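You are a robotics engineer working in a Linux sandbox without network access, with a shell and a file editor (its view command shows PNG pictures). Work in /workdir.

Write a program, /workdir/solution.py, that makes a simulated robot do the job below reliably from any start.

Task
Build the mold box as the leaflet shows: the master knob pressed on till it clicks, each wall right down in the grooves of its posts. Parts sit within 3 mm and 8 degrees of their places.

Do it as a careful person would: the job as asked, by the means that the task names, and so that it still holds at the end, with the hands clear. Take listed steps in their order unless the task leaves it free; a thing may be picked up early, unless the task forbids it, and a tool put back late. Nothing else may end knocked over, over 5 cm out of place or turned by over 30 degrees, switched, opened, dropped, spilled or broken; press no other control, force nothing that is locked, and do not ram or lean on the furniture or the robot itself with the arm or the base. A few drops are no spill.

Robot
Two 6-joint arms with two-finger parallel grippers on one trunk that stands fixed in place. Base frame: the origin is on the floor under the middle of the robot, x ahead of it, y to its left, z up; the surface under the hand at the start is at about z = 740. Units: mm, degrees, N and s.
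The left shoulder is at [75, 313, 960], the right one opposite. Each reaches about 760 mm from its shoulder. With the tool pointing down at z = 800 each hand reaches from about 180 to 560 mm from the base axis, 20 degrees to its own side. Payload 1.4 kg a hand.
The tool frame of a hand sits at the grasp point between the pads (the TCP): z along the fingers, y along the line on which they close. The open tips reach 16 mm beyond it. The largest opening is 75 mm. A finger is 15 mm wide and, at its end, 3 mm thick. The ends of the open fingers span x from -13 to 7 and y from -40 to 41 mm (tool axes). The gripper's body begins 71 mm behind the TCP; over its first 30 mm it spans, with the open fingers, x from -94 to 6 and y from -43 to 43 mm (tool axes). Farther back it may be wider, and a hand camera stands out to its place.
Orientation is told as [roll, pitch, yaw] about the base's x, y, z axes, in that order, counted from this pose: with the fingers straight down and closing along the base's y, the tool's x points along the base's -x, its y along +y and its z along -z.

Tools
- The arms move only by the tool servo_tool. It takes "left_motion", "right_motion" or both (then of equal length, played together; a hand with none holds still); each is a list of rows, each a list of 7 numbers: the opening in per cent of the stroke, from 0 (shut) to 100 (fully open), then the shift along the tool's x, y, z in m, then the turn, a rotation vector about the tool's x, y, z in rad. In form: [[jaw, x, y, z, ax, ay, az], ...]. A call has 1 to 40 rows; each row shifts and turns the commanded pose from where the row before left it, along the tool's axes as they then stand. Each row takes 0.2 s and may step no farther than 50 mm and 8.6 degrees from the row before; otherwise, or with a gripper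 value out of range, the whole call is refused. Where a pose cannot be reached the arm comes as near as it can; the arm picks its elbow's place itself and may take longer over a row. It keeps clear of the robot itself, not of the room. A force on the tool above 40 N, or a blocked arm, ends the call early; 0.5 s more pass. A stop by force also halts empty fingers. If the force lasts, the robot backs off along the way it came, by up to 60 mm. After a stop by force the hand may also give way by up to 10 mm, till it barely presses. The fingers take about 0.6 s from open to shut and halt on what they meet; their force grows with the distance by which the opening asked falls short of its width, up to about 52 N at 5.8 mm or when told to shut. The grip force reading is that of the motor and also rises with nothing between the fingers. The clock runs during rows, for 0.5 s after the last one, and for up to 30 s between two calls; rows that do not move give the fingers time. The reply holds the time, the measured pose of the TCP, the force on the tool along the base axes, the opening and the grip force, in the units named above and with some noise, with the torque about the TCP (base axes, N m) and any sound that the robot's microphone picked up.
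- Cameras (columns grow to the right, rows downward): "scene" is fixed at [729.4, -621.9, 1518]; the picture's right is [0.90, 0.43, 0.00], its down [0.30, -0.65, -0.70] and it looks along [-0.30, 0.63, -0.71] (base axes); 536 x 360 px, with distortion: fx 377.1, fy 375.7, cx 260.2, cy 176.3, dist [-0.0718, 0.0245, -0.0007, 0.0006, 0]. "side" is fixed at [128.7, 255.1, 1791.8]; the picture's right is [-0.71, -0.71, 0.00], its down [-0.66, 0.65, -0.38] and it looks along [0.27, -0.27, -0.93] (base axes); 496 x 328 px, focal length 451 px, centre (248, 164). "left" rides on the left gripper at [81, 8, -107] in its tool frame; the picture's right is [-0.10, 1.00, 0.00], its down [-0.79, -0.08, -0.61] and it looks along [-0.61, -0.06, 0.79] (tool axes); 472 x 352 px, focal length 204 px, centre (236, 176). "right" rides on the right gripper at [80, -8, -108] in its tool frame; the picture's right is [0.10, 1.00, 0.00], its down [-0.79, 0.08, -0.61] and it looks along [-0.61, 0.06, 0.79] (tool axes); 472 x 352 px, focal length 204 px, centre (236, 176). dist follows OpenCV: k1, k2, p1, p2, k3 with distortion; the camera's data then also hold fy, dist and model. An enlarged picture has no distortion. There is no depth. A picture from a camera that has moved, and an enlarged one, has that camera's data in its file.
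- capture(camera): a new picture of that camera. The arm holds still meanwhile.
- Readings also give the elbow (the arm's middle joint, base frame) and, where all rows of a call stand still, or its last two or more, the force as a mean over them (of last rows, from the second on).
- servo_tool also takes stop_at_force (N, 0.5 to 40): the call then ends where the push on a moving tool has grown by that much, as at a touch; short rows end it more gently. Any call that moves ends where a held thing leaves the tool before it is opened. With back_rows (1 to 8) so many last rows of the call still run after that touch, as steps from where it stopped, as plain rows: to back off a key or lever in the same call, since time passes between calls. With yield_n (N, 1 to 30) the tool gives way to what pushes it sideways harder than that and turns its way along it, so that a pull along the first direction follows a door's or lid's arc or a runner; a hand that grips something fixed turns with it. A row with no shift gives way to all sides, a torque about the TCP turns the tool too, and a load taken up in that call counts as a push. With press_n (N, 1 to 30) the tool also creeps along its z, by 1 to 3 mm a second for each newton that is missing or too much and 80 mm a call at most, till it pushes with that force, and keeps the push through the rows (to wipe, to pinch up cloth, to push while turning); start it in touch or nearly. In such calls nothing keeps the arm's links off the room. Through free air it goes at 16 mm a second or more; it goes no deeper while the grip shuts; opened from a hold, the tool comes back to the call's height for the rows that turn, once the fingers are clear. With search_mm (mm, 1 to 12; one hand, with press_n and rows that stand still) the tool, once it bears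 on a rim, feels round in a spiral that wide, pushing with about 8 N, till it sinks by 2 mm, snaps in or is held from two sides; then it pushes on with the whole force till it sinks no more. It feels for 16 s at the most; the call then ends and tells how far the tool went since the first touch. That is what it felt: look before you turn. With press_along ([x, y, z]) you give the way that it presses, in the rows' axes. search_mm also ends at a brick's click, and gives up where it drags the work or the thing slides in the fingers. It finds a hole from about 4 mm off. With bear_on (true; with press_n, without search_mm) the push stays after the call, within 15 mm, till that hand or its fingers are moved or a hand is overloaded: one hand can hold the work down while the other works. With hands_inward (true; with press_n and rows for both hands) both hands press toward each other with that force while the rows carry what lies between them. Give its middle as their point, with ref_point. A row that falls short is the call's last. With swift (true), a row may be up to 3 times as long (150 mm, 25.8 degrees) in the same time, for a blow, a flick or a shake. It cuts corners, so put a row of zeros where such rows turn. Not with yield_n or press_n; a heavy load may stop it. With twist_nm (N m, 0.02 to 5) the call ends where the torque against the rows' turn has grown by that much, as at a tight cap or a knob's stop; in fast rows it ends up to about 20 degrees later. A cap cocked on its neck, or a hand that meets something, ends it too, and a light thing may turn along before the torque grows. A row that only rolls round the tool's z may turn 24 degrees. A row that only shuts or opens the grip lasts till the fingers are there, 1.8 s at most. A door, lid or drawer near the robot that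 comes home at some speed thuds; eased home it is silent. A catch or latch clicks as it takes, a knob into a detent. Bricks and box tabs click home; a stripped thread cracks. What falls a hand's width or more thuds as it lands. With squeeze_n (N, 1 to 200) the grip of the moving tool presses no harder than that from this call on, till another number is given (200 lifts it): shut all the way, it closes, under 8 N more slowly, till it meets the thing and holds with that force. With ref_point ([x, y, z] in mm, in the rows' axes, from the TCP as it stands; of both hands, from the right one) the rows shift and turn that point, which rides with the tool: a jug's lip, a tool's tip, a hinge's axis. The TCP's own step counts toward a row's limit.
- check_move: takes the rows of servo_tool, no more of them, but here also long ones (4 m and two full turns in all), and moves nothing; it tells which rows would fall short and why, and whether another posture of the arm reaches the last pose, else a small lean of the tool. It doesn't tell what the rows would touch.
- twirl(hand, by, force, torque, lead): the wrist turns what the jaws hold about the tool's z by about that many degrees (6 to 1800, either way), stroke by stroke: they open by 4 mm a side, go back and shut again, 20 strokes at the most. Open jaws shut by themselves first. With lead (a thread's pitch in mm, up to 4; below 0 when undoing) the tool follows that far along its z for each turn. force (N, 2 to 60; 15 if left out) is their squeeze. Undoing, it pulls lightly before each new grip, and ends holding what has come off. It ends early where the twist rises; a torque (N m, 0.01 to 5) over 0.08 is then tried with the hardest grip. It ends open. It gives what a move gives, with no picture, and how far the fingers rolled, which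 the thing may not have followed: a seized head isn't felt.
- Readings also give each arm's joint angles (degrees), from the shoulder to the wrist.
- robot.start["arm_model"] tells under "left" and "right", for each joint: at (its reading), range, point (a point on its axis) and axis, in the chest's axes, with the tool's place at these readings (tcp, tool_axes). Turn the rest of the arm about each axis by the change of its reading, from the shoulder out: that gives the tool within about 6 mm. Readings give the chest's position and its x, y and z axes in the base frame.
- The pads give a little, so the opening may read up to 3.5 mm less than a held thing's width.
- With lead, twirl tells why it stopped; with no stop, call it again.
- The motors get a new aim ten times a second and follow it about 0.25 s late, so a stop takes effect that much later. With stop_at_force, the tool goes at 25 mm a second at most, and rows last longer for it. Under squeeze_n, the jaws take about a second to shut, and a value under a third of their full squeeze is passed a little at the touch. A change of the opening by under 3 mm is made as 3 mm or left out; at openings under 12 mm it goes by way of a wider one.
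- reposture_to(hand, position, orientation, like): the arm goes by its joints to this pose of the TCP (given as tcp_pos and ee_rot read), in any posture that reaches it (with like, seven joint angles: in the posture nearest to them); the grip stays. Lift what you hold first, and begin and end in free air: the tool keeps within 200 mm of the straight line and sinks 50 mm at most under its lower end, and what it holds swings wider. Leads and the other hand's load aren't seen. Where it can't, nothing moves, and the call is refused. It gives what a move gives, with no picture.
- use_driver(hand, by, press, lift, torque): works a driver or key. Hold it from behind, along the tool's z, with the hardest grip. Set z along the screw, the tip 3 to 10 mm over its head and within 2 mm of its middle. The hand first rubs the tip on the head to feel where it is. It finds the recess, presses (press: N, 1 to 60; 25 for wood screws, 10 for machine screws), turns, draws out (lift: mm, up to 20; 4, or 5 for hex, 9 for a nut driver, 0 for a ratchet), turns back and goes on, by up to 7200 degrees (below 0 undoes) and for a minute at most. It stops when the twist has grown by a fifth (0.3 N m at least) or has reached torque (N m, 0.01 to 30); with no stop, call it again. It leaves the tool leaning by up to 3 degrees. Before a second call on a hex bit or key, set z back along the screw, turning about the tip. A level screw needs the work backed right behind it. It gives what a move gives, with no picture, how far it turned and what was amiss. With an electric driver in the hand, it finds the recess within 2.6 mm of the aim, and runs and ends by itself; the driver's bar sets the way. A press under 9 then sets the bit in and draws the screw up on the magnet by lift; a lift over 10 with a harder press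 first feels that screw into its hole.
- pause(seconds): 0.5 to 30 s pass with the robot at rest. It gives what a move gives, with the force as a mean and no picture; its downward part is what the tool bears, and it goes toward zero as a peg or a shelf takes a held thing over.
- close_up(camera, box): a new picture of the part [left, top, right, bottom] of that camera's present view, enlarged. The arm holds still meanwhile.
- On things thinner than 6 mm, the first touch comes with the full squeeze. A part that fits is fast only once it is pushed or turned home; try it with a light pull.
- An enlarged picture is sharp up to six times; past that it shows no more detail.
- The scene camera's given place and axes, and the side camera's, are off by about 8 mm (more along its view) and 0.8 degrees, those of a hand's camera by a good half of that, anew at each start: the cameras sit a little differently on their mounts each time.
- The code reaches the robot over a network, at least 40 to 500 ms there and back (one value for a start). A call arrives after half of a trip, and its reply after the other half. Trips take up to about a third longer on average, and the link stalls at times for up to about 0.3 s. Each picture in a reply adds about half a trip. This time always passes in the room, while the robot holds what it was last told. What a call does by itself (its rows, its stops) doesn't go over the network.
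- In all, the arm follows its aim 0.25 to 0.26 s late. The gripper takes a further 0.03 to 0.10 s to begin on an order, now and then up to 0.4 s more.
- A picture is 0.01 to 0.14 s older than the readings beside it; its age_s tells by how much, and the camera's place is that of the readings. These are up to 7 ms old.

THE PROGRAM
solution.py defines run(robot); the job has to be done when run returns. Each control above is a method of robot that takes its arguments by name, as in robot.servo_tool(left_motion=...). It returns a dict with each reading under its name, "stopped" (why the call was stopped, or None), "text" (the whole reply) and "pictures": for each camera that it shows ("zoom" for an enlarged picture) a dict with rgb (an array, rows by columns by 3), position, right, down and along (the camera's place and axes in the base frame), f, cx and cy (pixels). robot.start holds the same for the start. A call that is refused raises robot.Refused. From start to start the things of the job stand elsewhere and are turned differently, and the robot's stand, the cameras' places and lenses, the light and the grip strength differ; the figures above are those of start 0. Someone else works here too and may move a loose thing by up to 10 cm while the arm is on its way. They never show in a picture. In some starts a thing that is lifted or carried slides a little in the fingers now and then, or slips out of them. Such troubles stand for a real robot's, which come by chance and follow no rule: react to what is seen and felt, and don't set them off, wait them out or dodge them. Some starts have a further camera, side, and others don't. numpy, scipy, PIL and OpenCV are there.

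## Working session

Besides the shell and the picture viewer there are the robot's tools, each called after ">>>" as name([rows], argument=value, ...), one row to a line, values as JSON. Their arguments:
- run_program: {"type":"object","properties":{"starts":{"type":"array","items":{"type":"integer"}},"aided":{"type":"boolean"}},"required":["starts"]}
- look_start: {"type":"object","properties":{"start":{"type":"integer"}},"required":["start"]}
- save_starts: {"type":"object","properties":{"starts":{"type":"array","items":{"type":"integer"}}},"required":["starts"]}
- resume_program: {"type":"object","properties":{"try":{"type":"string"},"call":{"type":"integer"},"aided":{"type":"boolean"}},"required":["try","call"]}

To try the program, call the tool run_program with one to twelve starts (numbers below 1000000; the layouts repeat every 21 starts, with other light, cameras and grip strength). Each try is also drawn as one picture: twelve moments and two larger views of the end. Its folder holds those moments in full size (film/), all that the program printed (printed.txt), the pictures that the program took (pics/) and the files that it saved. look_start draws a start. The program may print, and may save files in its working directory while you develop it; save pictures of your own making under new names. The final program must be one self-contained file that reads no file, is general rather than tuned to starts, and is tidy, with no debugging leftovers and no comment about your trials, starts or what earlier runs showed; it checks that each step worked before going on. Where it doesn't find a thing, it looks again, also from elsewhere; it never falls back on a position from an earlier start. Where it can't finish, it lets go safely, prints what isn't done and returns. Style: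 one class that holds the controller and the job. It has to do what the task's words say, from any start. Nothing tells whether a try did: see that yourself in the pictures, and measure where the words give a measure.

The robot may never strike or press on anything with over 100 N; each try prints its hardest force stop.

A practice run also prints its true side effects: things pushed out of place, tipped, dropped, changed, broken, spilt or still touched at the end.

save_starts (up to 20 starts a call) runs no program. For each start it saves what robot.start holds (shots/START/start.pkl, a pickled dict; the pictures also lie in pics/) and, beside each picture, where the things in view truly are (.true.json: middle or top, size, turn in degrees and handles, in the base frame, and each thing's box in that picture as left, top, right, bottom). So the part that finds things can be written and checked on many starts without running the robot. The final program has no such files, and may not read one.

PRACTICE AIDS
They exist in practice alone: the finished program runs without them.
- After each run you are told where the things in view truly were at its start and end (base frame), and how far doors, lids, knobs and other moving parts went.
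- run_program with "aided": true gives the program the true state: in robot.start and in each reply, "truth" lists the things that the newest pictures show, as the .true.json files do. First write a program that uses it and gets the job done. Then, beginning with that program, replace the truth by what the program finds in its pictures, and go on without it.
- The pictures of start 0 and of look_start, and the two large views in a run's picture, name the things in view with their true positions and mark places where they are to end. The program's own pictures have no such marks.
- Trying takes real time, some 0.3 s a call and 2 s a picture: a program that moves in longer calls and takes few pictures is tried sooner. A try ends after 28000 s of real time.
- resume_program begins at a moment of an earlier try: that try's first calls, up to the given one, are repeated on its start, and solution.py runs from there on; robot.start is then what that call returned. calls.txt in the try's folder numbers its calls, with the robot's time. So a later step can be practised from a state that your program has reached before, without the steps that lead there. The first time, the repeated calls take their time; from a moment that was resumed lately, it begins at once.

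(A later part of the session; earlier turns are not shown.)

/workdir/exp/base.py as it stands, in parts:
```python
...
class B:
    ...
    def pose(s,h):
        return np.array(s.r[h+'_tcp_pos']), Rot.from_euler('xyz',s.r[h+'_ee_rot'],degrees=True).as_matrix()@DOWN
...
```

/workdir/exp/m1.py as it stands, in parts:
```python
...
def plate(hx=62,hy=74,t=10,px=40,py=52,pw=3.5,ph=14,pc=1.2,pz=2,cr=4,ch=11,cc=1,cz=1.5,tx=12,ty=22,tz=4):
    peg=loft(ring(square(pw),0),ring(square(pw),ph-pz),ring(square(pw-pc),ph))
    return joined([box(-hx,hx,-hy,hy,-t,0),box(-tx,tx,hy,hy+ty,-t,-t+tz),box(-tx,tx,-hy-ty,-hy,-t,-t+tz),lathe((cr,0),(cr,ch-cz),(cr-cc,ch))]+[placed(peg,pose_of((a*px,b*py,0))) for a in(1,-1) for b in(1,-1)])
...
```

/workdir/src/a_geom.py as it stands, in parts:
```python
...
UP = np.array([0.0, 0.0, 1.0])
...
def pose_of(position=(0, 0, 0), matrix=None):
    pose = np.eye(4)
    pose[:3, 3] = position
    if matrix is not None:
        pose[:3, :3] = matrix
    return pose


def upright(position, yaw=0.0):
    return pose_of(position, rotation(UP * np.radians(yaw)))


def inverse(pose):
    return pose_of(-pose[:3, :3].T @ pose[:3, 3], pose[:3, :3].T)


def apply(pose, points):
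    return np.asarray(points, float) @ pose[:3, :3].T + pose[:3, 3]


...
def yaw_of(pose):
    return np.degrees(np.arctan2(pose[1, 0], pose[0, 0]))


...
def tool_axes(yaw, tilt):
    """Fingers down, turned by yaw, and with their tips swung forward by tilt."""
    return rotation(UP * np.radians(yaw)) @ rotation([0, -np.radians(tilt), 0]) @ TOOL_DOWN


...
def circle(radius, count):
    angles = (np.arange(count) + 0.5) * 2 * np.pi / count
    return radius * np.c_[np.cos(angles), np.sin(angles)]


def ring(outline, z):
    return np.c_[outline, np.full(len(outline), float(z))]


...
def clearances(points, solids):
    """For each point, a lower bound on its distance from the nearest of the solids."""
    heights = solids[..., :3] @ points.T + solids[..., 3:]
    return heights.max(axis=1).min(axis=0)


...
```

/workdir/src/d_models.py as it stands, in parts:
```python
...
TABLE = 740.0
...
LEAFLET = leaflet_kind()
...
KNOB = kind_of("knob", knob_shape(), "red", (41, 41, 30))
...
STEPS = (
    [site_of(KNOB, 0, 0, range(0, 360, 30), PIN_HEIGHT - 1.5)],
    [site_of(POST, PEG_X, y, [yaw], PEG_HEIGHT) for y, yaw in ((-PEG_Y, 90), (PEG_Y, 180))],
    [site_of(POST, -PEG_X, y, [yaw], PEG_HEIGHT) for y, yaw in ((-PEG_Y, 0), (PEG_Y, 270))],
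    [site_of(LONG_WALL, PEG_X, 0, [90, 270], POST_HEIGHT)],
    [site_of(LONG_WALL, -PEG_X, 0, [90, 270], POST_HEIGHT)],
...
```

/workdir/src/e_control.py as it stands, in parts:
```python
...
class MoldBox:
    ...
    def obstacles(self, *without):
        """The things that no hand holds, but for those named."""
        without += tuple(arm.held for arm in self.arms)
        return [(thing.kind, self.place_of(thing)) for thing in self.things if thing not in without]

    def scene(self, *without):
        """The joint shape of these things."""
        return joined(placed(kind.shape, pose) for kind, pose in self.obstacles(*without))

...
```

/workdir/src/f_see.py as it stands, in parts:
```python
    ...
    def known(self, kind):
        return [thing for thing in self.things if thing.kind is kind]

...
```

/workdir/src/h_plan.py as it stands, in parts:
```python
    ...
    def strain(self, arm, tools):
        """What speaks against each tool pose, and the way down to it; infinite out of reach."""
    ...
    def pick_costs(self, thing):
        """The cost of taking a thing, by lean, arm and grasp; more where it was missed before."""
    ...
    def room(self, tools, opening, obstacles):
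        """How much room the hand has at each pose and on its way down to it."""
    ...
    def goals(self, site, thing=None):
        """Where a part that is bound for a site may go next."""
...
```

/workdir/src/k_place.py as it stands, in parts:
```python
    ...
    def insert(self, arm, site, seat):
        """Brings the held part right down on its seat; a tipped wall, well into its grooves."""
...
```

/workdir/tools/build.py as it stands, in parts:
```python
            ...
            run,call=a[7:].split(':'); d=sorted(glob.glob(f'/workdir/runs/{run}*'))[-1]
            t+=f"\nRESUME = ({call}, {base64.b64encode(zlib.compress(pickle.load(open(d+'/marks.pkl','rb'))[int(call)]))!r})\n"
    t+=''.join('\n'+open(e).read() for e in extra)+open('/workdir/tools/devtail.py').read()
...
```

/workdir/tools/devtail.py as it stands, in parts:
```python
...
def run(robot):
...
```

```bash
cd /workdir && cat src/a_geom.py | sed -n 1,110p; ls runs/*/marks.pkl | sed 's/runs\///; s/\/marks.pkl//' | tr '\n' ' '; nproc; free -g
```

```text
"""Builds the mold box in the leaflet's order: knob, four posts, long walls, short walls.

The arms are soft and their readings are off by degrees, so each is first calibrated on the base
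plate with its hand camera. The parts are found by fitting their shapes to pictures. One hand
takes a part and lines it up over its place while the other watches from the side; the part is
felt in and pressed home, and a last look makes sure that it stands right down.
"""

from collections import Counter, namedtuple
from dataclasses import make_dataclass
from itertools import product

import cv2
import numpy as np
from scipy.optimize import linear_sum_assignment
from scipy.spatial import ConvexHull
from scipy.spatial.transform import Rotation

# ---------------------------------------------------------------------------
# Rigid motions. A pose is a 4 x 4 matrix; lengths are in mm.
# ---------------------------------------------------------------------------

UP = np.array([0.0, 0.0, 1.0])
TOOL_DOWN = np.diag([-1.0, 1.0, -1.0])


def rotation(vector):
    return cv2.Rodrigues(np.asarray(vector, float))[0]


def rotation_vector(matrix):
    return Rotation.from_matrix(matrix).as_rotvec()


def pose_of(position=(0, 0, 0), matrix=None):
    pose = np.eye(4)
    pose[:3, 3] = position
    if matrix is not None:
        pose[:3, :3] = matrix
    return pose


def upright(position, yaw=0.0):
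    return pose_of(position, rotation(UP * np.radians(yaw)))


def inverse(pose):
    return pose_of(-pose[:3, :3].T @ pose[:3, 3], pose[:3, :3].T)


def apply(pose, points):
    return np.asarray(points, float) @ pose[:3, :3].T + pose[:3, 3]


def shifted(pose, shift):
    return pose_of(pose[:3, 3] + shift, pose[:3, :3])


def turned(pose, yaw):
    """The pose turned about its own z."""
    return pose @ upright((0, 0, 0), yaw)


def nudged(pose, step):
    """The pose shifted by step[:3] and turned about its own origin by step[3:]."""
    return pose_of(pose[:3, 3] + step[:3], rotation(step[3:]) @ pose[:3, :3])


def difference(pose, origin):
    """The step that nudges origin into pose."""
    turn = rotation_vector(pose[:3, :3] @ origin[:3, :3].T)
    return np.r_[pose[:3, 3] - origin[:3, 3], turn]


def gap(pose, other):
    """How far two poses are apart, in mm and in degrees."""
    step = difference(pose, other)
    return np.linalg.norm(step[:3]), np.degrees(np.linalg.norm(step[3:]))


def near(pose, other, mm, degrees):
    distance, angle = gap(pose, other)
    return distance < mm and angle < degrees


def yaw_of(pose):
    return np.degrees(np.arctan2(pose[1, 0], pose[0, 0]))


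def lean_of(pose):
    return np.degrees(np.arccos(np.clip(pose[2, 2], -1, 1)))


def wrapped(angle, period=360.0):
    return (angle + period / 2) % period - period / 2


def tool_axes(yaw, tilt):
    """Fingers down, turned by yaw, and with their tips swung forward by tilt."""
    return rotation(UP * np.radians(yaw)) @ rotation([0, -np.radians(tilt), 0]) @ TOOL_DOWN


# ---------------------------------------------------------------------------
# Shapes. An edge is its two ends and the normals of its two faces; a solid is
# a convex body given by its planes.
# ---------------------------------------------------------------------------

Shape = namedtuple("Shape", "edges solids")
PLANES = 14

020_start0 021_start0 022_start0 026_start0 026_start1 026_start2 026_start3 027_start10 027_start11 027_start12 027_start14 027_start15 027_start16 027_start4 027_start5 027_start6 027_start7 027_start8 027_start9 028_start47 028_start48 028_start50 028_start54 028_start55 028_start57 028_start58 028_start60 028_start61 032_start100 032_start102 032_start103 032_start104 032_start105 032_start106 032_start107 032_start108 032_start109 032_start97 033_start110 033_start111 033_start112 033_start113 033_start114 033_start115 033_start116 033_start117 033_start119 033_start126 033_start127 033_start130 034_start118 034_start120 034_start121 034_start122 034_start123 034_start124 034_start125 034_start128 034_start129 034_start139 034_start144 034_start145 035_start120 036_start120 037_start210 037_start211 037_start212 037_start213 037_start214 037_start215 037_start216 037_start217 037_start218 037_start219 037_start220 037_start221 038_start222 038_start223 038_start224 038_start225 038_start226 038_start227 038_start228 038_start229 038_start230 038_start244 038_start249 038_start250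 043_start319 2
               total        used        free      shared  buff/cache   available
Mem:               3           0           3           0           0           3
Swap:              0           0           0
```

```bash
cd /workdir && cat src/k_place.py
```

```text
    # -- Seeing the work on the plate ---------------------------------------

    def watch(self, arm, seat, entry):
        """Brings the other hand to where it sees a part's entry from the side."""
        watcher, kind = self.other(arm), arm.held.kind
        target = shifted(seat, UP * entry)
        tool = self.carrying(arm, target)
        limbs = [limb for z in (0, 40, -entry) for limb in self.limbs(arm, shifted(tool, UP * z))]
        opaque = [placed(other.shape, pose) for other, pose in self.obstacles() + limbs[1:3]
                  if other not in WALLS]
        screens = joined([placed(hand_shape(self.opening(arm)), tool)] + opaque)
        corners = apply(target, [(x * kind.high[0], 0, z) for x in (-0.8, 0.8) for z in (2, 15)])
        points, options = np.vstack(hand_points(FULL_OPENING)), []
        for yaw, tilt, distance in product(range(-150, 151, 15), (0, 15, 30, 45), (270, 330, 400)):
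            pose = self.viewpoint(watcher, target[:3, 3], yaw, tilt, distance)
            if pose is not None:
                eye = apply(pose, watcher.mount[:3, 3])
                facing = abs((eye - target[:3, 3]) @ tool[:3, 1]) / distance
                room = self.clearance(points, pose[None], self.obstacles() + limbs, 70)[0]
                if room > 35:
                    options.append((facing + room / 200 - distance / 1000
                                    - hidden(corners, eye, screens.solids).mean(), pose))
        log("watch", len(options), max([o[0] for o in options] + [-9]))  # DBG
        for _, pose in sorted(options, key=lambda option: -option[0])[:5]:
            if self.way(watcher, pose):
                self.fly(watcher, pose)
                return

    def sight_site(self, points, *without):
        """The hands' views of the points, each camera placed by the plate and what stands on it."""
        things, shape = self.assembly(self.plate, *without)
        views = {}
        for arm in self.arms:
            if np.linalg.norm(apply(self.tool(arm), arm.mount[:3, 3]) - points.mean(axis=0)) > 450:
                continue
            view = self.look(arm, points)
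            screens = self.screens(arm, view, *things)
            fit = fit_about(view, shape, self.plate.pose, screens)
            show("site", view, shape, fit, screens)  # DBG
            log("site", arm.name, difference(fit.pose, self.plate.pose) * [1, 1, 1, 57.3, 57.3, 57.3], round(fit.support, 2), fit.count, level=1)  # DBG
            if fit.support > 0.5 and fit.count > 60:
                views[arm.name] = anchored(view, fit.pose, self.plate.pose)
        return views

    def seen_tool(self, arm, views):
        """Where a tool is by its camera's view of the plate."""
        if arm.name not in views:
            raise Setback(f"the {arm.name} hand does not see the plate")
        return views[arm.name].pose @ inverse(self.mount(arm))

    def sight_held(self, arm):
        """Where the part in a hand truly is over the plate."""
        thing, below = arm.held, shifted(self.tool(arm) @ arm.hold, UP * -15)
        views = self.sight_site(around(thing.kind, below, 25))
        tool = self.seen_tool(arm, views)
        screens = self.screens(arm, views[arm.name], thing)
        fit = self.fit_held(arm, list(views.values()), tool, screens)
        for view in views.values(): show("both", view, thing.kind.shape, fit, screens)  # DBG
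        log("both", difference(inverse(tool) @ fit.pose, arm.hold) * [1, 1, 1, 57.3, 57.3, 57.3], difference(inverse(tool) @ fit.pose, squared(inverse(tool) @ fit.pose, thing.kind))[[1, 3, 5]] * [1, 57.3, 57.3], round(fit.support, 2), fit.count, len(views))  # DBG
        if fit.support < 0.55:
            raise Setback(f"the {thing.kind.name} in the hand is not seen well")
        arm.hold = inverse(tool) @ fit.pose
        return fit.pose

    def feel_seat(self, arm, seat):
        """The seat, where the readings of the arm that holds its part would have it."""
        pose = self.sight_held(arm)
        if arm.held.kind is KNOB:
            seat = upright(seat[:3, 3], yaw_of(pose))
        log("over", difference(inverse(seat) @ pose, np.eye(4)) * [1, 1, 1, 57.3, 57.3, 57.3])  # DBG
        return self.tool(arm) @ arm.hold @ inverse(pose) @ seat

    def height_seen(self, thing):
        """How high a part on the plate stands over its seat, or None if it is not seen there."""
        kind, seat = thing.kind, self.place_of(thing)
        views = list(self.sight_site(around(kind, seat, 25), thing).values())
        hands = [placed(hand_shape(self.opening(arm)), self.tool(arm)) for arm in self.arms]
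        screens = joined(hands + [self.scene(thing)])
        guesses = [shifted(seat, UP * z) for z in (0, 4, 8, 12, 18, 25, 32, 40)]
        fits = [fit_shape(views, kind.shape, guess, believed(guess, (1, 1, 3), 1.5), screens,
                          (6, 4, 3, 2, 2)) for guess in guesses]
        fit = max((fit for fit in fits if not topless(views, kind, fit.pose, screens)),
                  key=merit_of, default=None)
        if fit: [show("left", view, kind.shape, fit, screens) for view in views]  # DBG
        if fit: log("stands", kind.name, difference(fit.pose, seat) * [1, 1, 1, 57.3, 57.3, 57.3], round(fit.support, 2), fit.count, len(views))  # DBG
        if fit is None or fit.support < 0.5 or fit.count < 40:
            return None
        return fit.pose[2, 3] - seat[2, 3]

    # -- Putting a part in its place ----------------------------------------

    def offset(self, arm, seat):
        """Where the held part's foot is, counted from a seat."""
        return (inverse(seat) @ self.tool(arm) @ arm.hold)[:3, 3]

    def carrying(self, arm, pose):
        """The tool's pose that puts the held part at a pose, tipped as it is to be."""
        return pose @ arm.lean @ inverse(arm.hold)

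    def line_up(self, arm, seat, height):
        """Brings the held part to a height over its seat; returns the seat as the arm feels it."""
        felt = self.feel_seat(arm, seat)
        for attempt in range(3):
            goal = self.carrying(arm, shifted(felt, UP * height))
            self.come_down(arm, goal, afresh=attempt == 0)
            self.come_down(arm, goal)
            felt = self.feel_seat(arm, seat)
            if near(self.carrying(arm, shifted(felt, UP * height)), goal, 2, 2):
                break
        self.come_down(arm, self.carrying(arm, shifted(felt, UP * height)))
        return felt

    def bear(self, arm, seat, places, forces=((0, 0, 0),)):
        """Takes the held part's foot through places, or has it push with forces.

        These count from the seat, as does the place where the foot ends.
        """
        self.send(arm, [self.aim_for(arm, self.carrying(arm, seat @ pose_of(place)),
                                     seat[:3, :3] @ force, apply(seat, place))
                        for place in places for force in np.array(forces, float)])
        log("bear", np.array(places[-1]), np.array(forces[-1]), self.offset(arm, seat), self.reply[arm.name + "_contact_force"])  # DBG
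        return self.offset(arm, seat)

    def lower(self, arm, seat, top, bottom):
        """Takes the held part's foot slowly from one height over its seat to another."""
        heights = np.linspace(top, bottom, int(abs(top - bottom) / 2.5) + 2)[1:]
        return self.bear(arm, seat, heights[:, None] * UP)

    def enter(self, arm, seat, entry):
        """Lets the part down onto its rim, and slides it about there till it sinks."""
        now = self.lower(arm, seat, entry + 5, entry - 4)
        free = np.array([arm.held.kind not in WALLS or abs(now[0]) > 1.5, 1, 0])
        push, swell = 0.0, np.sin(np.linspace(0, np.pi, 13))[1:, None]
        for attempt in range(10):
            if now[2] < entry - 3.5 or np.hypot(*now[:2]) > 7:
                break
            target = np.array([np.cos(2.4 * attempt), np.sin(2.4 * attempt), 0]) * attempt / 8
            way = (target - now) * free
            distance, before = np.linalg.norm(way), now
            now = self.bear(arm, seat, [target * free + UP * (entry - 1)],
                            swell * way / distance * push - 2.5 * UP)
            short = (now - before) @ way / distance < distance + 0.5
            push = max(push + (0.3 if short else -0.15), 1.0)

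    def slide_down(self, arm, seat):
        """Slides a part that has entered down as far as it goes, with a wiggle at the end."""
        height, before = self.offset(arm, seat)[2], np.inf
        while 2 < height < before - 3:
            height, before = self.lower(arm, seat, height, max(height - 12, -1))[2], height
        turns = np.linspace(0, 4 * np.pi, 17)
        swell = np.sin(turns / 4)[:, None]
        self.bear(arm, seat, [UP * height], swell * np.c_[np.cos(turns), np.sin(turns), [-6] * 17])

    def snap_on(self, arm, seat):
        """Presses the knob ever harder till it clicks; the push leans as the arm bears it best."""
        outward = (seat[:3, 3] - arm.root[:3, 3]) * [1, 1, 0]
        way = seat[:3, :3].T @ (0.4 * outward / np.linalg.norm(outward) - UP)
        force = 0.0
        try:
            while not self.snapped and force < 45:
                forces = np.linspace(force, max(force + 3, 12), 5)[1:]
                force = forces[-1]
                self.bear(arm, seat, [(0, 0, 0)], forces[:, None] * way)
            self.bear(arm, seat, [(0, 0, 0)], np.linspace(force, 0, 7)[1:, None] * way)
        except Setback:
            if not self.snapped:
                raise
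        return self.snapped

    def insert(self, arm, site, seat):
        """Brings the held part right down on its seat; a tipped wall, well into its grooves."""
        kind = arm.held.kind
        for _ in range(4):
            self.snapped = False
            self.enter(arm, self.line_up(arm, seat, site.entry + 5), site.entry)
            for attempt in range(4):
                felt = self.feel_seat(arm, seat)
                foot = self.offset(arm, felt)
                if attempt == 0 and (foot[2] > site.entry - 2.5 or np.hypot(*foot[:2]) > 3.5):
                    break
                if kind is KNOB and foot[2] < 3.5:
                    if self.snap_on(arm, felt):
                        return
                    break
                if lean_of(arm.lean) > 0:
                    self.lower(arm, felt, foot[2], min(foot[2], site.entry - TIPPED_DEPTH))
                    return
                if 0 < attempt and foot[2] < SEATED * attempt:
                    return
                self.slide_down(arm, felt)
            log("blocked", foot)  # DBG
            self.relax(arm)
            self.rise(arm, site.entry + 20 - foot[2])
        raise Setback(f"the {kind.name} does not go in")

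    def let_go(self, arm):
        """Opens the jaws just clear of their part, and lifts the hand off it."""
        self.relax(arm)
        self.set_jaw(arm, self.opening(arm) + RELEASE_SPARE + 1)
        arm.held, arm.lean = None, np.eye(4)
        self.rise(arm, STAND_OFF)

    def set_down(self, arm, seat):
        """Stands the held part on the table."""
        thing, goal = arm.held, seat @ inverse(arm.hold)
        self.travel(arm, shifted(goal, UP * 25))
        self.settle(arm, shifted(goal, UP * 6), 1.5, afresh=True)
        self.send(arm, [self.aim_for(arm, shifted(goal, UP * z)) for z in (3, 0, -2, -4)])
        thing.pose, thing.on = seat, None
        self.let_go(arm)

    def place(self, arm):
        """Puts the held part on its site, or on the table to be taken anew."""
        thing, site, index = arm.held, arm.site, self.arms.index(arm)
        goals = self.goals(site, thing)
        seat, arm.lean, _ = min(goals, key=lambda goal: goal.costs[index, arm.grasp])
        log("goal", thing.kind.name, seat[:3, 3], lean_of(arm.lean), _[index, arm.grasp])  # DBG
        self.misses.append((index, seat @ GRASPS[thing.kind].poses[arm.grasp]))
        if seat[2, 3] == TABLE:
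            self.set_down(arm, seat)
        else:
            self.mount_part(arm, site, seat)
        self.misses.pop()

    def mount_part(self, arm, site, seat):
        """Carries the held part to the plate and fits it, with the other hand looking on."""
        thing = arm.held
        if thing.kind is KNOB:
            seat = turned(seat, yaw_of(GRASPS[KNOB].poses[arm.grasp] @ arm.hold))
        self.travel(arm, self.carrying(arm, shifted(seat, UP * (site.entry + 25))))
        self.watch(arm, seat, site.entry)
        self.insert(arm, site, seat)
        self.leave_on_site(arm)

    def leave_on_site(self, arm):
        """Maps the hand's part on its site, to be checked there, and lets go."""
        thing, pose = arm.held, inverse(self.plate.pose) @ self.tool(arm) @ arm.hold
        thing.pose = upright((0, 0, 0), yaw_of(pose)) if thing.kind is KNOB else arm.site.poses[0]
        thing.on = self.plate
        self.unchecked.append(thing)
        self.let_go(arm)

    # -- Checking the work --------------------------------------------------

    def overlook(self, count):
        """Brings a hand to one of the views of the plate, a different one for each count."""
        spot = self.plate.pose[:3, 3] + UP * 25
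        ways = ((0, 35), (45, 35), (-45, 35), (0, 15))
        views = [(arm, self.viewpoint(arm, spot, self.heading(arm, spot) + turn, tilt, 300))
                 for (turn, tilt), arm in product(ways, self.arms)]
        views = [(arm, pose) for arm, pose in views if pose is not None]
        if not views:
            raise Setback("no hand can look over the plate")
        self.travel(*views[count % len(views)])

    def tamp(self, thing, height):
        """Presses a part down with the shut fingers' tips; returns how high it then stands."""
        seat, top = self.place_of(thing), UP * thing.kind.high[2]
        ways = list(product((45, 70, 90, 110, 135, -45, -70, -90, -110, -135), range(0, 50, 5)))
        hands = np.array([pose_of(top, tool_axes(*way)) @ pose_of(-UP * FINGERTIP) for way in ways])
        free = self.room(seat @ hands, 0.0, self.obstacles(thing)) > 0
        costs = np.array([self.strain(arm, seat @ hands) + [tilt / 8 for _, tilt in ways]
                          for arm in self.arms]) + np.where(free, 0, np.inf)
        index, way = np.unravel_index(costs.argmin(), costs.shape)
        if np.isinf(costs[index, way]):
            raise Setback(f"the top of the {thing.kind.name} cannot be reached")
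        arm = self.arms[index]
        arm.hold, arm.jaw = inverse(hands[way]), 0.0
        self.travel(arm, self.carrying(arm, shifted(seat, UP * (height + 30))))
        tool = self.seen_tool(arm, self.sight_site(around(thing.kind, seat, 40), thing))
        felt = self.tool(arm) @ inverse(tool) @ seat
        self.settle(arm, self.carrying(arm, shifted(felt, UP * (height + 8))), 1.0, afresh=True)
        self.slide_down(arm, felt)
        if thing.kind is KNOB:
            self.snap_on(arm, felt)
        height = self.offset(arm, felt)[2]
        self.relax(arm)
        self.rise(arm, STAND_OFF)
        return height

    def home(self, thing, height):
        """Whether a part that stands so high over its seat is right down; the knob has to click."""
        return abs(height) < FLUSH and (self.snapped or thing.kind is not KNOB)

    def check(self, thing):
        """Makes sure that a part stands right down on its seat, and presses it home if need be."""
        sightings = 0
        for count in range(1, 5):
            height = self.height_seen(thing)
            if height is not None:
                sightings += 1
                if self.home(thing, max(height, 0)) or (
                        sightings > 1 and self.home(thing, self.tamp(thing, height))):
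                    self.unchecked.remove(thing)
                    return
            self.overlook(count)
        if not sightings:
            self.forget(thing)
        raise Setback(f"the {thing.kind.name} is not right down in its place")
```

```bash
cd /workdir && for f in runs/*/log.txt; do if grep -q "gone" $f; then echo "$(basename $(dirname $f)): $(grep -E 'gone|found knob' $f | sed 's/^0 //' | cut -c1-60 | tr '\n' '|' | cut -c1-260)"; fi; done; ls runs/*/log.txt | wc -l; grep -h SETBACK runs/03[3-8]*/log.txt | sed 's/.*SETBACK//' | sort | uniq -c
```

```text
026_start2: [17] found knob [ 623.97 -126.5   740.76] 40.3 0.74 0.94|[53] gone knob [ 623.97 -126.5   740.  ] 0.1351136|[54] found knob [ 623.34 -114.58  742.4 ] -4.38 0.41 0.83|
027_start11: [18] found knob [ 643.91 -195.67  740.68] 45.22 0.81|[42] gone knob [ 643.91 -195.67  740.  ] 0.15194233|[43] found knob [ 641.68 -176.    741.59] 0.76 0.51|
027_start12: [18] found knob [558.09 -51.6  739.47] -5.71 0.66|[72] gone post [ 548.14 -100.7   740.  ] 0.13002618|[76] gone knob [558.09 -51.6  740.  ] 0.2219749|[77] found knob [567.73 -70.49 739.65] -8.16 0.65|[81] gone post [ 550.62 -311.02  740.  ] 0.12861523|[96] fou
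027_start14: [18] found knob [ 588.86 -148.74  740.22] 6.15 0.81|[44] gone post [ 580.09 -300.86  740.  ] 0.2297071|[63] gone post [390.36  36.18 740.  ] 0.1406738|[72] gone knob [ 588.86 -148.74  740.  ] 0.22257078|[73] found knob [ 598.03 -174.44  741.25] 3.05 0.68|[73] 
027_start16: [15] found knob [672.69 -27.51 743.61] 12.45 0.83|[83] gone post [ 560.73 -125.62  740.  ] 0.0|[136] found knob [667.83 -14.59 741.72] 14.36 0.78|
028_start58: [28] found knob [667.35 -14.14 742.56] 13.4 0.69|[52] gone knob [678.8  -10.69 740.  ] 0.0|[52] SETBACK the knob is gone|[57] found knob [668.05 -14.02 742.51] 13.79 0.7|[60] gone knob [668.05 -14.02 740.  ] 0.21052632|[61] SETBACK the knob is gone|[66] found 
028_start61: [32] found knob [517.44 -36.87 740.36] -18.91 0.68|[81] gone knob [517.44 -36.87 740.  ] 0.0|[82] SETBACK the knob is gone|[86] found knob [445.98 -60.7  744.35] 29.07 0.69|
032_start103: [45] found knob [515.   -38.42 741.62] 25.65 0.39|[60] gone knob [515.   -38.42 740.  ] 0.3740415|[85] found knob [511.86 -36.93 740.96] 25.76 0.41|
108
      3  test drop
      1  test end
      3  the knob cannot be taken as planned
      2  the knob is not where it was
      1  the left arm was stopped in row 4 (left hand): the force on the tool passed its limit at 40 N (the readings are from after the stop); the commanded pose is now the measured one
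      1  the long wall is not right down in its place
      2  the post has been moved
      4  the post is not where it was
      1  the right hand does not see the plate
     14  the short wall was missed
```

```bash
cd /workdir && cat > tools/state.py <<'EOF'
"""load(run, which): the current source, with the job's state at a checkpoint of a run."""
import glob, pickle, subprocess, numpy as np
def source():
    t=''.join(open(n).read() for n in sorted(glob.glob('/workdir/src/[a-z]_*.py')))+open('/workdir/tools/devtail.py').read()
    g={}; exec(compile(t,'dev','exec'),g); g['REPLAY']=True
    return g
class R:
    class Refused(Exception): pass
def load(g,run,which=None):
    marks=pickle.load(open(glob.glob(f'/workdir/runs/{run}')[0]+'/marks.pkl','rb'))
    for at in sorted(marks):
        job=g['MoldBox'].__new__(g['MoldBox']); g['restore'](job,R,marks[at])
        if which==at or which is None and any(a.held for a in job.arms):
            if which is None:
                for a in job.arms: a.held=None
                job.misses=[]
            return job
RUNS={s%21:f'03[78]_start{s}' for s in range(210,231)}
EOF
cat > tmp/r1.py <<'EOF'
import sys; sys.path.insert(0,'tools')
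from state import *
import time
g=source(); globals().update({k:v for k,v in g.items() if not k.startswith('__') and k not in('run',)})
for L in range(21):
    job=load(g,RUNS[L])
    lf=job.known(LEAFLET)
    k=job.known(KNOB)[0]
    print(L,'leaflet',[ (x.pose[:2,3].round(0),round(yaw_of(x.pose))) for x in lf],'knob',k.pose[:2,3].round(0),'plate',job.plate.pose[:2,3].round(0), 'dist to face', [round((inverse(x.pose)@k.pose)[0,3]+96.5) for x in lf])
EOF
python3 tmp/r1.py
```

```text
0 leaflet [(array([780.,  66.]), -4)] knob [ 616. -133.] plate [520.  49.] dist to face [-54]
1 leaflet [(array([767., 109.]), 2)] knob [588. -75.] plate [519.  54.] dist to face [-89]
2 leaflet [(array([866., -62.]), -2)] knob [ 627. -119.] plate [526.   2.] dist to face [-140]
3 leaflet [(array([860.,  13.]), 3)] knob [ 573. -201.] plate [526. -41.] dist to face [-203]
4 leaflet [(array([840.,  -0.]), 4)] knob [ 672. -105.] plate [515.   5.] dist to face [-77]
5 leaflet [(array([843., -81.]), 6)] knob [ 674. -102.] plate [517.  -3.] dist to face [-74]
6 leaflet [(array([789., 177.]), -1)] knob [509. -57.] plate [512. 105.] dist to face [-181]
7 leaflet [(array([831., 210.]), -2)] knob [ 597. -153.] plate [513. 102.] dist to face [-125]
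8 leaflet [(array([794., 153.]), 9)] knob [ 580. -136.] plate [520.  97.] dist to face [-159]
9 leaflet [(array([825., 124.]), -3)] knob [665.  -1.] plate [513.  -6.] dist to face [-57]
10 leaflet [(array([838.,  24.]), 2)] knob [ 539. -119.] plate [521.  45.] dist to face [-208]
11 leaflet [(array([ 835., -166.]), 3)] knob [ 646. -181.] plate [519. -49.] dist to face [-92]
12 leaflet [(array([810.,  43.]), -11)] knob [567. -60.] plate [519.  47.] dist to face [-123]
13 leaflet [(array([ 799., -230.]), -9)] knob [ 501. -282.] plate [ 522. -103.] dist to face [-190]
14 leaflet [(array([834., -76.]), 7)] knob [ 597. -174.] plate [522.  32.] dist to face [-151]
15 leaflet [(array([792., 190.]), -9)] knob [ 550. -111.] plate [518.  57.] dist to face [-92]
16 leaflet [(array([798., 255.]), -5)] knob [671. -13.] plate [527. 113.] dist to face [-5]
17 leaflet [(array([830.,  -9.]), -2)] knob [ 651. -120.] plate [528. -20.] dist to face [-79]
18 leaflet [(array([837.,  89.]), 8)] knob [ 658. -111.] plate [565.  53.] dist to face [-108]
19 leaflet [(array([805., 168.]), -13)] knob [517. -40.] plate [503.  99.] dist to face [-138]
20 leaflet [(array([817., 104.]), -2)] knob [544. -76.] plate [520.  55.] dist to face [-170]
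```

```bash
cd /workdir && cat > tmp/r2.py <<'EOF'
import sys; sys.path.insert(0,'tools')
from state import *
import time
g=source(); globals().update({k:v for k,v in g.items() if not k.startswith('__') and k not in('run',)})
K0={0:(618,-132),1:(588,-81),2:(620,-124),3:(562,-213),4:(679,-114),5:(677,-100),6:(513,-60),7:(624,-89),8:(580,-136),9:(670,8),10:(539,-117),11:(645,-185),12:(569,-60),13:(498,-280),14:(604,-154),15:(548,-121),16:(657,-34),17:(581,-153),18:(595,-104),19:(531,-38),20:(542,-82)}
Ls=[int(a) for a in sys.argv[1:]] or range(21)
tot=bad=0
for L in Ls:
    job=load(g,RUNS[L]); k=job.known(KNOB)[0]; site=STEPS[0][0]
    t=time.time()
    onward=np.min([goal.costs for goal in job.goals(site,k)],axis=0)
    others=job.scene(k).solids
    rows=[]
    for dx in range(100,-101,-20):
        row=''
        for dy in range(100,-101,-20):
            if np.hypot(dx,dy)>101: row+='    '; continue
            k.pose=upright((K0[L][0]+dx,K0[L][1]+dy,TABLE),0)
            pts=apply(k.pose,np.vstack([ring(circle(21,16),z) for z in (3,12,25)]))
            if clearances(pts,others).min()<5: row+='   .'; continue
            c=(job.pick_costs(k).min(axis=0)+onward).min()
            tot+=1; bad+=np.isinf(c)
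            row+='   X' if np.isinf(c) else f'{min(c,99):4.0f}'
        rows.append(row)
    if any('X' in r for r in rows): print('layout',L,K0[L],round(time.time()-t),'s'); print('\n'.join(rows[:6] if not any('X' in r for r in rows[6:]) else rows),flush=True)
print(bad,'of',tot)
EOF
export OMP_NUM_THREADS=1 OPENBLAS_NUM_THREADS=1; (python3 tmp/r2.py 0 1 2 3 4 5 6 7 8 9 > tmp/r2a.txt &) ; python3 tmp/r2.py 10 11 12 13 14 15 16 17 18 19 20 > tmp/r2b.txt; sleep 5; cat tmp/r2a.txt tmp/r2b.txt
```

```text
layout 4 (679, -114) 20 s
                       .                    
           .   .   .   .   .   .   .        
       .   .   .   .   .   .   .   .   .    
       X   X   X   8   6   5   5   5   4    
      11   6   5   5   4   3   3   2   2    
   9   5   4   2   4   2   2   2   2   2   2
layout 5 (677, -100) 8 s
                       .                    
           .   .   .   .   .   .   .        
       .   .   .   .   .   .   .   .   .    
       .   .   X   X   X   X   5   5   4    
       X   7   X   5   6   3   5   2   4    
  15   6   5   4   2   4   2   3   2   3   2
layout 7 (624, -89) 20 s
                       X                    
           X  10   5   5   5   .   .        
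       X   5   5   3   2   2   2   2   1    
       5   3   2   2   2   1   1   1   1    
       2   2   1   1   1   1   1   1   1    
   1   2   3   3   1   1   1   1   1   1   1
layout 16 (657, -34) 12 s
                       X                    
           .   X   X   X   X   X   X        
       .   .   X   X   X   X   X  11   7    
       .   X   X   X   X  13  10   5   4    
       .   X   8   5   5   5   5   3   2    
   3   4   4   5   3   2   2   2   2   1   1
17 of 649
```

```bash
cd /workdir && sleep 45; cat tmp/r2a.txt
```

```text
layout 4 (679, -114) 20 s
                       .                    
           .   .   .   .   .   .   .        
       .   .   .   .   .   .   .   .   .    
       X   X   X   8   6   5   5   5   4    
      11   6   5   5   4   3   3   2   2    
   9   5   4   2   4   2   2   2   2   2   2
layout 5 (677, -100) 8 s
                       .                    
           .   .   .   .   .   .   .        
       .   .   .   .   .   .   .   .   .    
       .   .   X   X   X   X   5   5   4    
       X   7   X   5   6   3   5   2   4    
  15   6   5   4   2   4   2   3   2   3   2
layout 7 (624, -89) 20 s
                       X                    
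           X  10   5   5   5   .   .        
       X   5   5   3   2   2   2   2   1    
       5   3   2   2   2   1   1   1   1    
       2   2   1   1   1   1   1   1   1    
   1   2   3   3   1   1   1   1   1   1   1
layout 9 (670, 8) 11 s
                       .                    
           .   .   .   .   .   .   .        
       .   .   .   .   .   .   .   .   .    
       .   .   .   .   .   .   .   .   .    
       3   5   5   6   X   X   X   4   4    
   2   2   2   2   4   6   5   4   2   2   2
15 of 595
```

```bash
cd /workdir && cat > tmp/r3.py <<'EOF'
import sys; sys.path.insert(0,'tools')
from state import *
g=source(); globals().update({k:v for k,v in g.items() if not k.startswith('__') and k not in('run',)})
def table(L,x,y):
    job=load(g,RUNS[L]); k=job.known(KNOB)[0]; k.pose=upright((x,y,TABLE),0)
    obs=job.obstacles(k)
    print('layout',L,x,y)
    for back,z in ((2,23),(8,26),(14,28)):
      for ai,arm in enumerate(job.arms):
        print(' spot',back,z,arm.name)
        for tilt in range(20,56,5):
            yaws=range(-75,76,15)
            tools=np.array([k.pose@upright((0,0,0),yaw)@pose_of((-back,0,z),tool_axes(0,tilt)) for yaw in yaws])
            s=job.strain(arm,tools); r=job.room(tools,58.5,obs)
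            print(f'  {tilt}',' '.join(f'{min(a,99):3.0f}/{b:<4.0f}' for a,b in zip(s,r)))
        if L!=16: break
table(4,708,-40); table(16,717,-34)
EOF
python3 tmp/r3.py
```

```text
layout 4 708 -40
 spot 2 23 right
  20  99/6     99/6     99/4     99/6     99/6     99/6     99/6     99/6     99/4     99/6     99/6   
  25  99/6     99/6     99/6     99/6     99/6     99/6     99/6     99/6     99/6     99/6     99/6   
  30  99/6     99/6     99/6     99/6     99/6     99/6     99/6     99/6     99/6     99/6     99/6   
  35  99/6     99/6     99/6     99/6     99/6     99/6     99/6     99/6     99/6     99/6     99/6   
  40  99/6     99/6     99/6     99/6     99/6     99/6     99/3     99/6     99/6     99/6     99/6   
  45  99/7     99/7     99/7     99/0     99/0     99/-1    99/0     99/7     99/7     99/7     99/7   
  50  99/-0    99/-0    99/-0    99/-6    99/-7    99/-7    99/-7    99/-0    99/-0    99/-0    99/-0  
  55  99/-12   99/-12   99/-12   99/-12   99/-12   99/-12    3/-12    4/-12   99/-12   99/-12   99/-12 
 spot 8 26 right
  20  99/8     99/8     99/8     99/8     99/8     99/8     99/8     99/8     99/8     99/8     99/8   
  25  99/8     99/8     99/8     99/8     99/8     99/8     99/8     99/8     99/8     99/8     99/8   
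  30  99/8     99/8     99/8     99/8     99/8     99/8     99/8     99/8     99/8     99/8     99/8   
  35  99/8     99/8     99/8     99/8     99/8     99/8     99/8     99/8     99/8     99/8     99/8   
  40  99/8     99/8     99/8     99/8     99/8     99/2     99/-0    99/8     99/8     99/8     99/8   
  45  99/8     99/8     99/5     99/3     99/3     99/0     99/-2    99/8     99/8     99/8     99/8   
  50  99/3     99/3     99/3     99/-9    99/-9    99/-9    99/-9    99/3     99/3     99/3     99/3   
  55  99/-9    99/-9    99/-9    99/-9    99/-9     9/-9     2/-9     2/-9    12/-9    99/-9    99/-9  
 spot 14 28 right
  20  99/8     99/8     99/8     99/8     99/8     99/8     99/8     99/8     99/8     99/8     99/8   
  25  99/8     99/8     99/8     99/8     99/8     99/8     99/8     99/8     99/8     99/8     99/8   
  30  99/8     99/8     99/8     99/8     99/8     99/8     99/8     99/8     99/8     99/8     99/8   
  35  99/8     99/8     99/8     99/8     99/8     99/8     99/8     99/8     99/8     99/8     99/8   
  40  99/8     99/8     99/8     99/8     99/8     99/1     99/1     99/8     99/8     99/8     99/8   
  45  99/8     99/8     99/5     99/5     99/5     99/-5    99/-2    99/8     99/8     99/8     99/8   
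  50  99/5     99/5     99/2     99/-7    99/-7    99/-7     8/-7     8/5     99/5     99/5     99/5   
  55  99/-7    99/-7    99/-7    99/-7    99/-7     4/-7     2/-7     2/-7     5/-7    99/-7    99/-7  
layout 16 717 -34
 spot 2 23 right
  20  99/3     99/6     99/6     99/6     99/6     99/6     99/1     99/-2    99/6     99/6     99/6   
  25  99/1     99/0     99/3     99/6     99/6     99/6     99/4     99/6     99/6     99/6     99/6   
  30  99/-1    99/-5    99/2     99/6     99/6     99/6     99/6     99/6     99/6     99/6     99/6   
  35  99/-6    99/-4    99/2     99/6     99/6     99/6     99/6     99/6     99/6     99/6     99/6   
  40  99/-12   99/-8    99/-1    99/6     99/6     99/6     99/6     99/6     99/6     99/6     99/6   
  45  99/-18   99/-12   99/-3    99/7     99/7     99/7     99/-4    99/-4    99/6     99/7     99/7   
  50  99/-23   99/-15   99/-5    99/-0    99/-0    99/-0    99/-3    99/-5    99/-0    99/-0    99/-0  
  55  99/-28   99/-17   99/-12   99/-12   99/-12   99/-12   99/-12   99/-12   99/-12   99/-12   99/-12 
 spot 2 23 left
  20  99/3     99/6     99/6     99/6     99/6     99/6     99/1     99/-2    99/6     99/6     99/6   
  25  99/1     99/0     99/3     99/6     99/6     99/6     99/4     99/6     99/6     99/6     99/6   
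  30  99/-1    99/-5    99/2     99/6     99/6     99/6     99/6     99/6     99/6     99/6     99/6   
  35  99/-6    99/-4    99/2     99/6     99/6     99/6     99/6     99/6     99/6     99/6     99/6   
  40  99/-12   99/-8    99/-1    99/6     99/6     99/6     99/6     99/6     99/6     99/6     99/6   
  45  99/-18   99/-12   99/-3    99/7     99/7     99/7     99/-4    99/-4    99/6     99/7     99/7   
  50  99/-23   99/-15   99/-5    99/-0    99/-0    99/-0    99/-3    99/-5    99/-0    99/-0    99/-0  
  55  99/-28   99/-17   99/-12   99/-12   99/-12   99/-12   99/-12   99/-12   99/-12   99/-12   99/-12 
 spot 8 26 right
  20  99/6     99/2     99/4     99/8     99/8     99/8     99/3     99/4     99/8     99/8     99/8   
  25  99/3     99/-3    99/4     99/8     99/8     99/8     99/6     99/8     99/8     99/8     99/8   
  30  99/-5    99/-3    99/1     99/8     99/8     99/8     99/8     99/8     99/8     99/8     99/8   
  35  99/-12   99/-8    99/-2    99/8     99/8     99/8     99/7     99/7     99/6     99/8     99/8   
  40  99/-18   99/-12   99/-4    99/8     99/8     99/8     99/5     99/5     99/6     99/8     99/8   
  45  99/-24   99/-11   99/-4    99/3     99/6     99/8     99/-2    99/-5    99/6     99/8     99/8   
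  50  99/-25   99/-12   99/-4    99/2     99/3     99/3     99/-1    99/-6    99/3     99/3     99/3   
  55  99/-27   99/-13   99/-9    99/-9    99/-9    99/-9     8/-9     9/-9    99/-9    99/-9    99/-9  
 spot 8 26 left
  20  99/6     99/2     99/4     99/8     99/8     99/8     99/3     99/4     99/8     99/8     99/8   
  25  99/3     99/-3    99/4     99/8     99/8     99/8     99/6     99/8     99/8     99/8     99/8   
  30  99/-5    99/-3    99/1     99/8     99/8     99/8     99/8     99/8     99/8     99/8     99/8   
  35  99/-12   99/-8    99/-2    99/8     99/8     99/8     99/7     99/7     99/6     99/8     99/8   
  40  99/-18   99/-12   99/-4    99/8     99/8     99/8     99/5     99/5     99/6     99/8     99/8   
  45  99/-24   99/-11   99/-4    99/3     99/6     99/8     99/-2    99/-5    99/6     99/8     99/8   
  50  99/-25   99/-12   99/-4    99/2     99/3     99/3     99/-1    99/-6    99/3     99/3     99/3   
  55  99/-27   99/-13   99/-9    99/-9    99/-9    99/-9    99/-9    99/-9    99/-9    99/-9    99/-9  
 spot 14 28 right
  20  99/5     99/-1    99/4     99/8     99/8     99/8     99/5     99/8     99/8     99/8     99/8   
  25  99/-3    99/-3    99/1     99/8     99/8     99/8     99/8     99/8     99/8     99/8     99/8   
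  30  99/-10   99/-8    99/-2    99/8     99/8     99/8     99/8     99/8     99/8     99/8     99/8   
  35  99/-17   99/-8    99/-0    99/8     99/8     99/8     99/8     99/8     99/8     99/8     99/8   
  40  99/-20   99/-8    99/1     99/8     99/8     99/8     99/-1    99/0     99/7     99/8     99/8   
  45  99/-21   99/-11   99/-1    99/5     99/5     99/8     99/-2    99/-3    99/7     99/8     99/8   
  50  99/-23   99/-14   99/-3    99/-3    99/4     99/5     99/-2    99/-6    99/5     99/5     99/5   
  55  99/-25   99/-16   99/-7    99/-7    99/-7    99/-7     3/-7     4/-7    99/-7    99/-7    99/-7  
 spot 14 28 left
  20  99/5     99/-1    99/4     99/8     99/8     99/8     99/5     99/8     99/8     99/8     99/8   
  25  99/-3    99/-3    99/1     99/8     99/8     99/8     99/8     99/8     99/8     99/8     99/8   
  30  99/-10   99/-8    99/-2    99/8     99/8     99/8     99/8     99/8     99/8     99/8     99/8   
  35  99/-17   99/-8    99/-0    99/8     99/8     99/8     99/8     99/8     99/8     99/8     99/8   
  40  99/-20   99/-8    99/1     99/8     99/8     99/8     99/-1    99/0     99/7     99/8     99/8   
  45  99/-21   99/-11   99/-1    99/5     99/5     99/8     99/-2    99/-3    99/7     99/8     99/8   
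  50  99/-23   99/-14   99/-3    99/-3    99/4     99/5     99/-2    99/-6    99/5     99/5     99/5   
  55  99/-25   99/-16   99/-7    99/-7    99/-7    99/-7    99/-7    99/-7    99/-7    99/-7    99/-7  
```

```bash
cd /workdir && for f in runs/03[2-8]*/log.txt; do if grep -qE "SETBACK the (post|knob) (is not where|has been|cannot be)" $f; then echo "== $(basename $(dirname $f))"; grep -E "^0" $f | grep -E "found (knob|post)|SETBACK|part (knob|post) (30|10)" | awk '/SETBACK/{print p; print; n=2; next} n>0{print; n--} {p=$0}' | cut -c1-110; fi; done 2>&1 | head -90
```

```text
== 032_start103
0 [195] part post 30 [-8.82 -3.8  -8.    0.    0.    0.33]
0 [230] SETBACK the post is not where it was
0 [235] found post [ 745.84 -114.14  735.74] -161.44 0.72
0 [238] part post 10 [-5.81  1.72 -0.44  0.    0.   -0.02]
== 032_start108
0 [47] found post [ 710.07 -241.21  736.2 ] 51.25 0.75
0 [59] SETBACK the knob is not where it was
0 [64] found knob [ 518.27 -181.98  741.23] 12.63 0.78
0 [67] part knob 10 [ 0.33  0.06 -0.12  0.    0.    0.  ]
== 033_start112
0 [76] found knob [ 647.79 -142.    738.16] -8.48 0.85
0 [76] SETBACK the knob is not where it was
0 [79] part knob 10 [ 0.43 -3.48 -1.91  0.    0.    0.  ]
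0 [115] part post 10 [-0.5  -1.53  0.11  0.    0.    0.31]
== 034_start122
0 [61] part knob 30 [56.66 41.85 -0.98  0.    0.    0.  ]
0 [63] SETBACK the knob cannot be taken as planned
0 [66] part knob 10 [-0.33  1.73 -2.3   0.    0.    0.  ]
0 [104] part post 10 [-1.07 -3.52 -2.45  0.    0.   -0.09]
== 034_start124
0 [86] part knob 10 [-0.95 -5.92 -0.27  0.    0.    0.  ]
0 [122] SETBACK the left arm was stopped in row 4 (left hand): the force on the tool passed its limit at 40 N 
0 [155] part post 10 [ 0.08 -3.28  0.05  0.    0.    0.08]
0 [188] part post 10 [-2.24  0.41  0.76  0.    0.   -0.29]
0 [259] part post 30 [-7.08 -6.77 -0.25  0.    0.    1.9 ]
0 [267] SETBACK the post is not where it was
0 [272] found post [ 748.13 -110.63  735.55] -161.0 0.74
0 [275] part post 10 [-7.09 -0.53 -0.33  0.    0.    0.38]
0 [280] part post 10 [ -0.86   0.43 -10.72   0.     0.    -0.11]
0 [280] SETBACK the post has been moved
0 [283] part post 10 [ 1.5  -0.63  0.01  0.    0.   -0.87]
0 [288] part post 10 [  2.23   1.54 -11.04   0.     0.    -0.53]
0 [288] part post 10 [  2.23   1.54 -11.04   0.     0.    -0.53]
0 [288] SETBACK the post has been moved
0 [291] part post 10 [-3.07 -2.41 -0.14  0.    0.   -0.92]
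0 [291] part post 10 [-3.07 -2.41 -0.14  0.    0.   -0.92]
0 [298] SETBACK the post is not where it was
0 [303] found post [ 747.92 -109.94  735.85] -160.98 0.74
0 [306] part post 10 [-5.92 -0.93 -0.03  0.    0.    0.21]
0 [306] part post 10 [-5.92 -0.93 -0.03  0.    0.    0.21]
0 [313] SETBACK the post is not where it was
0 [318] found post [ 748.78 -110.89  735.55] -161.06 0.74
0 [321] part post 10 [-7.13 -0.84 -0.47  0.    0.    0.3 ]
== 034_start145
0 [226] part post 10 [ 0.21 -1.23  0.78  0.    0.   -1.87]
0 [234] SETBACK the post is not where it was
0 [239] found post [ 746.92 -110.08  735.46] -160.89 0.75
0 [242] part post 10 [-6.78 -0.91 -0.98  0.    0.    0.23]
== 037_start217
0 [53] found post [474.08 -84.72 739.94] 36.47 0.74
0 [65] SETBACK the knob is not where it was
0 [70] found knob [ 594.84 -150.24  740.2 ] 35.54 0.58
0 [74] part knob 30 [ 1.1  -3.94 -1.45  0.    0.    0.  ]
== 038_start227
0 [63] part knob 30 [66.05 47.28 -1.7   0.    0.    0.  ]
0 [65] SETBACK the knob cannot be taken as planned
0 [68] part knob 10 [-0.56  2.95 -2.17  0.    0.    0.  ]
0 [101] part post 10 [-1.05 -4.29 -2.88  0.    0.   -0.54]
== 038_start228
0 [69] part knob 30 [ 65.09 -16.23  -0.71   0.     0.     0.  ]
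0 [71] SETBACK the knob cannot be taken as planned
0 [74] part knob 10 [ 0.59 -0.81 -2.24  0.    0.    0.  ]
0 [141] part post 10 [-0.34  0.45  0.96  0.    0.    0.49]
```

```bash
cd /workdir && cat > tmp/r4.py <<'EOF'
import sys; sys.path.insert(0,'tools')
from state import *
g=source(); globals().update({k:v for k,v in g.items() if not k.startswith('__') and k not in('run',)})
job=load(g,RUNS[4]); arm=job.arms[0]
for back,z,tilt in ((2,23,45),(8,26,45),(8,26,50),(14,28,50),(17,28,50),(12,32,52.5),(16,32,52.5),(10,36,55),(13,36,55),(16,36,55),(12,37,55),(10,40,57.5)):
    R=np.arange(640,740.)
    d=np.array([np.cos(.4),np.sin(.4),0])
    tools=np.array([upright(arm.root[:3,3]*[1,1,0]+d*r+UP*TABLE,np.degrees(.4))@pose_of((-back,0,z),tool_axes(0,tilt)) for r in R])
    s=job.strain(arm,tools); r=job.room(tools[:1],58.5,[])
    t=np.radians(tilt)
    print(back,z,tilt,'reach',R[np.isfinite(s)].max(),'room',r.round(1),'front corner',np.round([-back+16*np.sin(t)+6.6*np.cos(t), z-16*np.cos(t)+6.6*np.sin(t)],1),'low corner',np.round([-back+16*np.sin(t)-7*np.cos(t), z-16*np.cos(t)-7*np.sin(t)],1))
for L in range(21):
    job=load(g,RUNS[L]); print(L,np.degrees(job.arms[0].errors[:6]).round(1),end=' | ')
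    arm=job.arms[0]
    tools=np.array([upright(arm.root[:3,3]*[1,1,0]+d*r+UP*TABLE,np.degrees(.4))@pose_of((-8,0,26),tool_axes(0,50)) for r in R])
    print(R[np.isfinite(job.strain(arm,tools))].max(), arm.root[:3,3].round())
EOF
python3 tmp/r4.py
```

```text
2 23 45 reach 672.0 room [6.7] front corner [14.  16.4] low corner [4.4 6.7]
8 26 45 reach 677.0 room [8.] front corner [ 8.  19.4] low corner [-1.6  9.7]
8 26 50 reach 696.0 room [3.] front corner [ 8.5 20.8] low corner [-0.2 10.4]
14 28 50 reach 701.0 room [5.] front corner [ 2.5 22.8] low corner [-6.2 12.4]
17 28 50 reach 704.0 room [5.] front corner [-0.5 22.8] low corner [-9.2 12.4]
12 32 52.5 reach 708.0 room [3.1] front corner [ 4.7 27.5] low corner [-3.6 16.7]
16 32 52.5 reach 712.0 room [3.1] front corner [ 0.7 27.5] low corner [-7.6 16.7]
10 36 55 reach 714.0 room [1.2] front corner [ 6.9 32.2] low corner [-0.9 21.1]
13 36 55 reach 717.0 room [1.2] front corner [ 3.9 32.2] low corner [-3.9 21.1]
16 36 55 reach 720.0 room [1.2] front corner [ 0.9 32.2] low corner [-6.9 21.1]
12 37 55 reach 716.0 room [2.2] front corner [ 4.9 33.2] low corner [-2.9 22.1]
10 40 57.5 reach 721.0 room [-0.6] front corner [ 7. 37.] low corner [-0.3 25.5]
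0 [-0.6 -0.7 -1.3  0.7  0.8  1.4] | 695.0 [  60. -300.  960.]
1 [-0.8 -1.3 -1.5 -0.5  3.1  0.7] | 695.0 [  60. -300.  960.]
2 [ 0.6 -0.9 -1.3 -1.6 -1.4 -2.2] | 696.0 [  60. -300.  960.]
3 [ 1.6 -0.7 -1.1 -2.7 -1.4  0.4] | 696.0 [  60. -300.  960.]
4 [ 0.2 -0.7 -1.6  0.9  0.8 -0. ] | 696.0 [  60. -300.  960.]
5 [-0.3 -0.7 -1.2  1.  -0.8 -1.3] | 695.0 [  60. -300.  960.]
6 [ 1.2 -0.5 -1.7  0.9 -1.5  1. ] | 696.0 [  60. -300.  960.]
7 [-0.1 -0.5 -1.6  1.9  0.5 -0.7] | 696.0 [  60. -300.  960.]
8 [-0.2 -0.5 -2.   1.2 -0.8  0.1] | 696.0 [  60. -300.  960.]
9 [-1.1 -0.1 -1.3  2.9  0.6  2.1] | 696.0 [  60. -300.  960.]
10 [-0.2 -0.7 -1.6  0.7 -0.8  4.4] | 696.0 [  60. -300.  960.]
11 [ 1.1 -0.6 -1.6  0.1 -2.1  0.9] | 696.0 [  60. -300.  960.]
12 [-1.  -1.1 -1.3  0.7  1.4  0.5] | 695.0 [  60. -300.  960.]
13 [-0.9 -0.7 -1.  -0.   1.4  0.8] | 696.0 [  60. -300.  960.]
14 [-2.9 -0.4 -1.3  3.1  1.8  3.2] | 695.0 [  60. -300.  960.]
15 [ 0.9 -0.9 -1.4 -0.7 -0.3 -0.9] | 695.0 [  60. -300.  960.]
16 [ 1.4 -2.6 -0.7 -5.7  0.7  1.6] | 695.0 [  60. -300.  960.]
17 [-2.6 -0.8 -1.3  1.2 -0.1  0.9] | 695.0 [  60. -300.  960.]
18 [ 1.6 -1.4 -1.  -0.  -3.2  1.8] | 695.0 [  60. -300.  960.]
19 [ 0.  -1.  -2.9  4.3 -2.  -3.6] | 696.0 [  60. -300.  960.]
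20 [ 0.1 -0.4 -1.9 -0.   1.1  0.8] | 696.0 [  60. -300.  960.]
```

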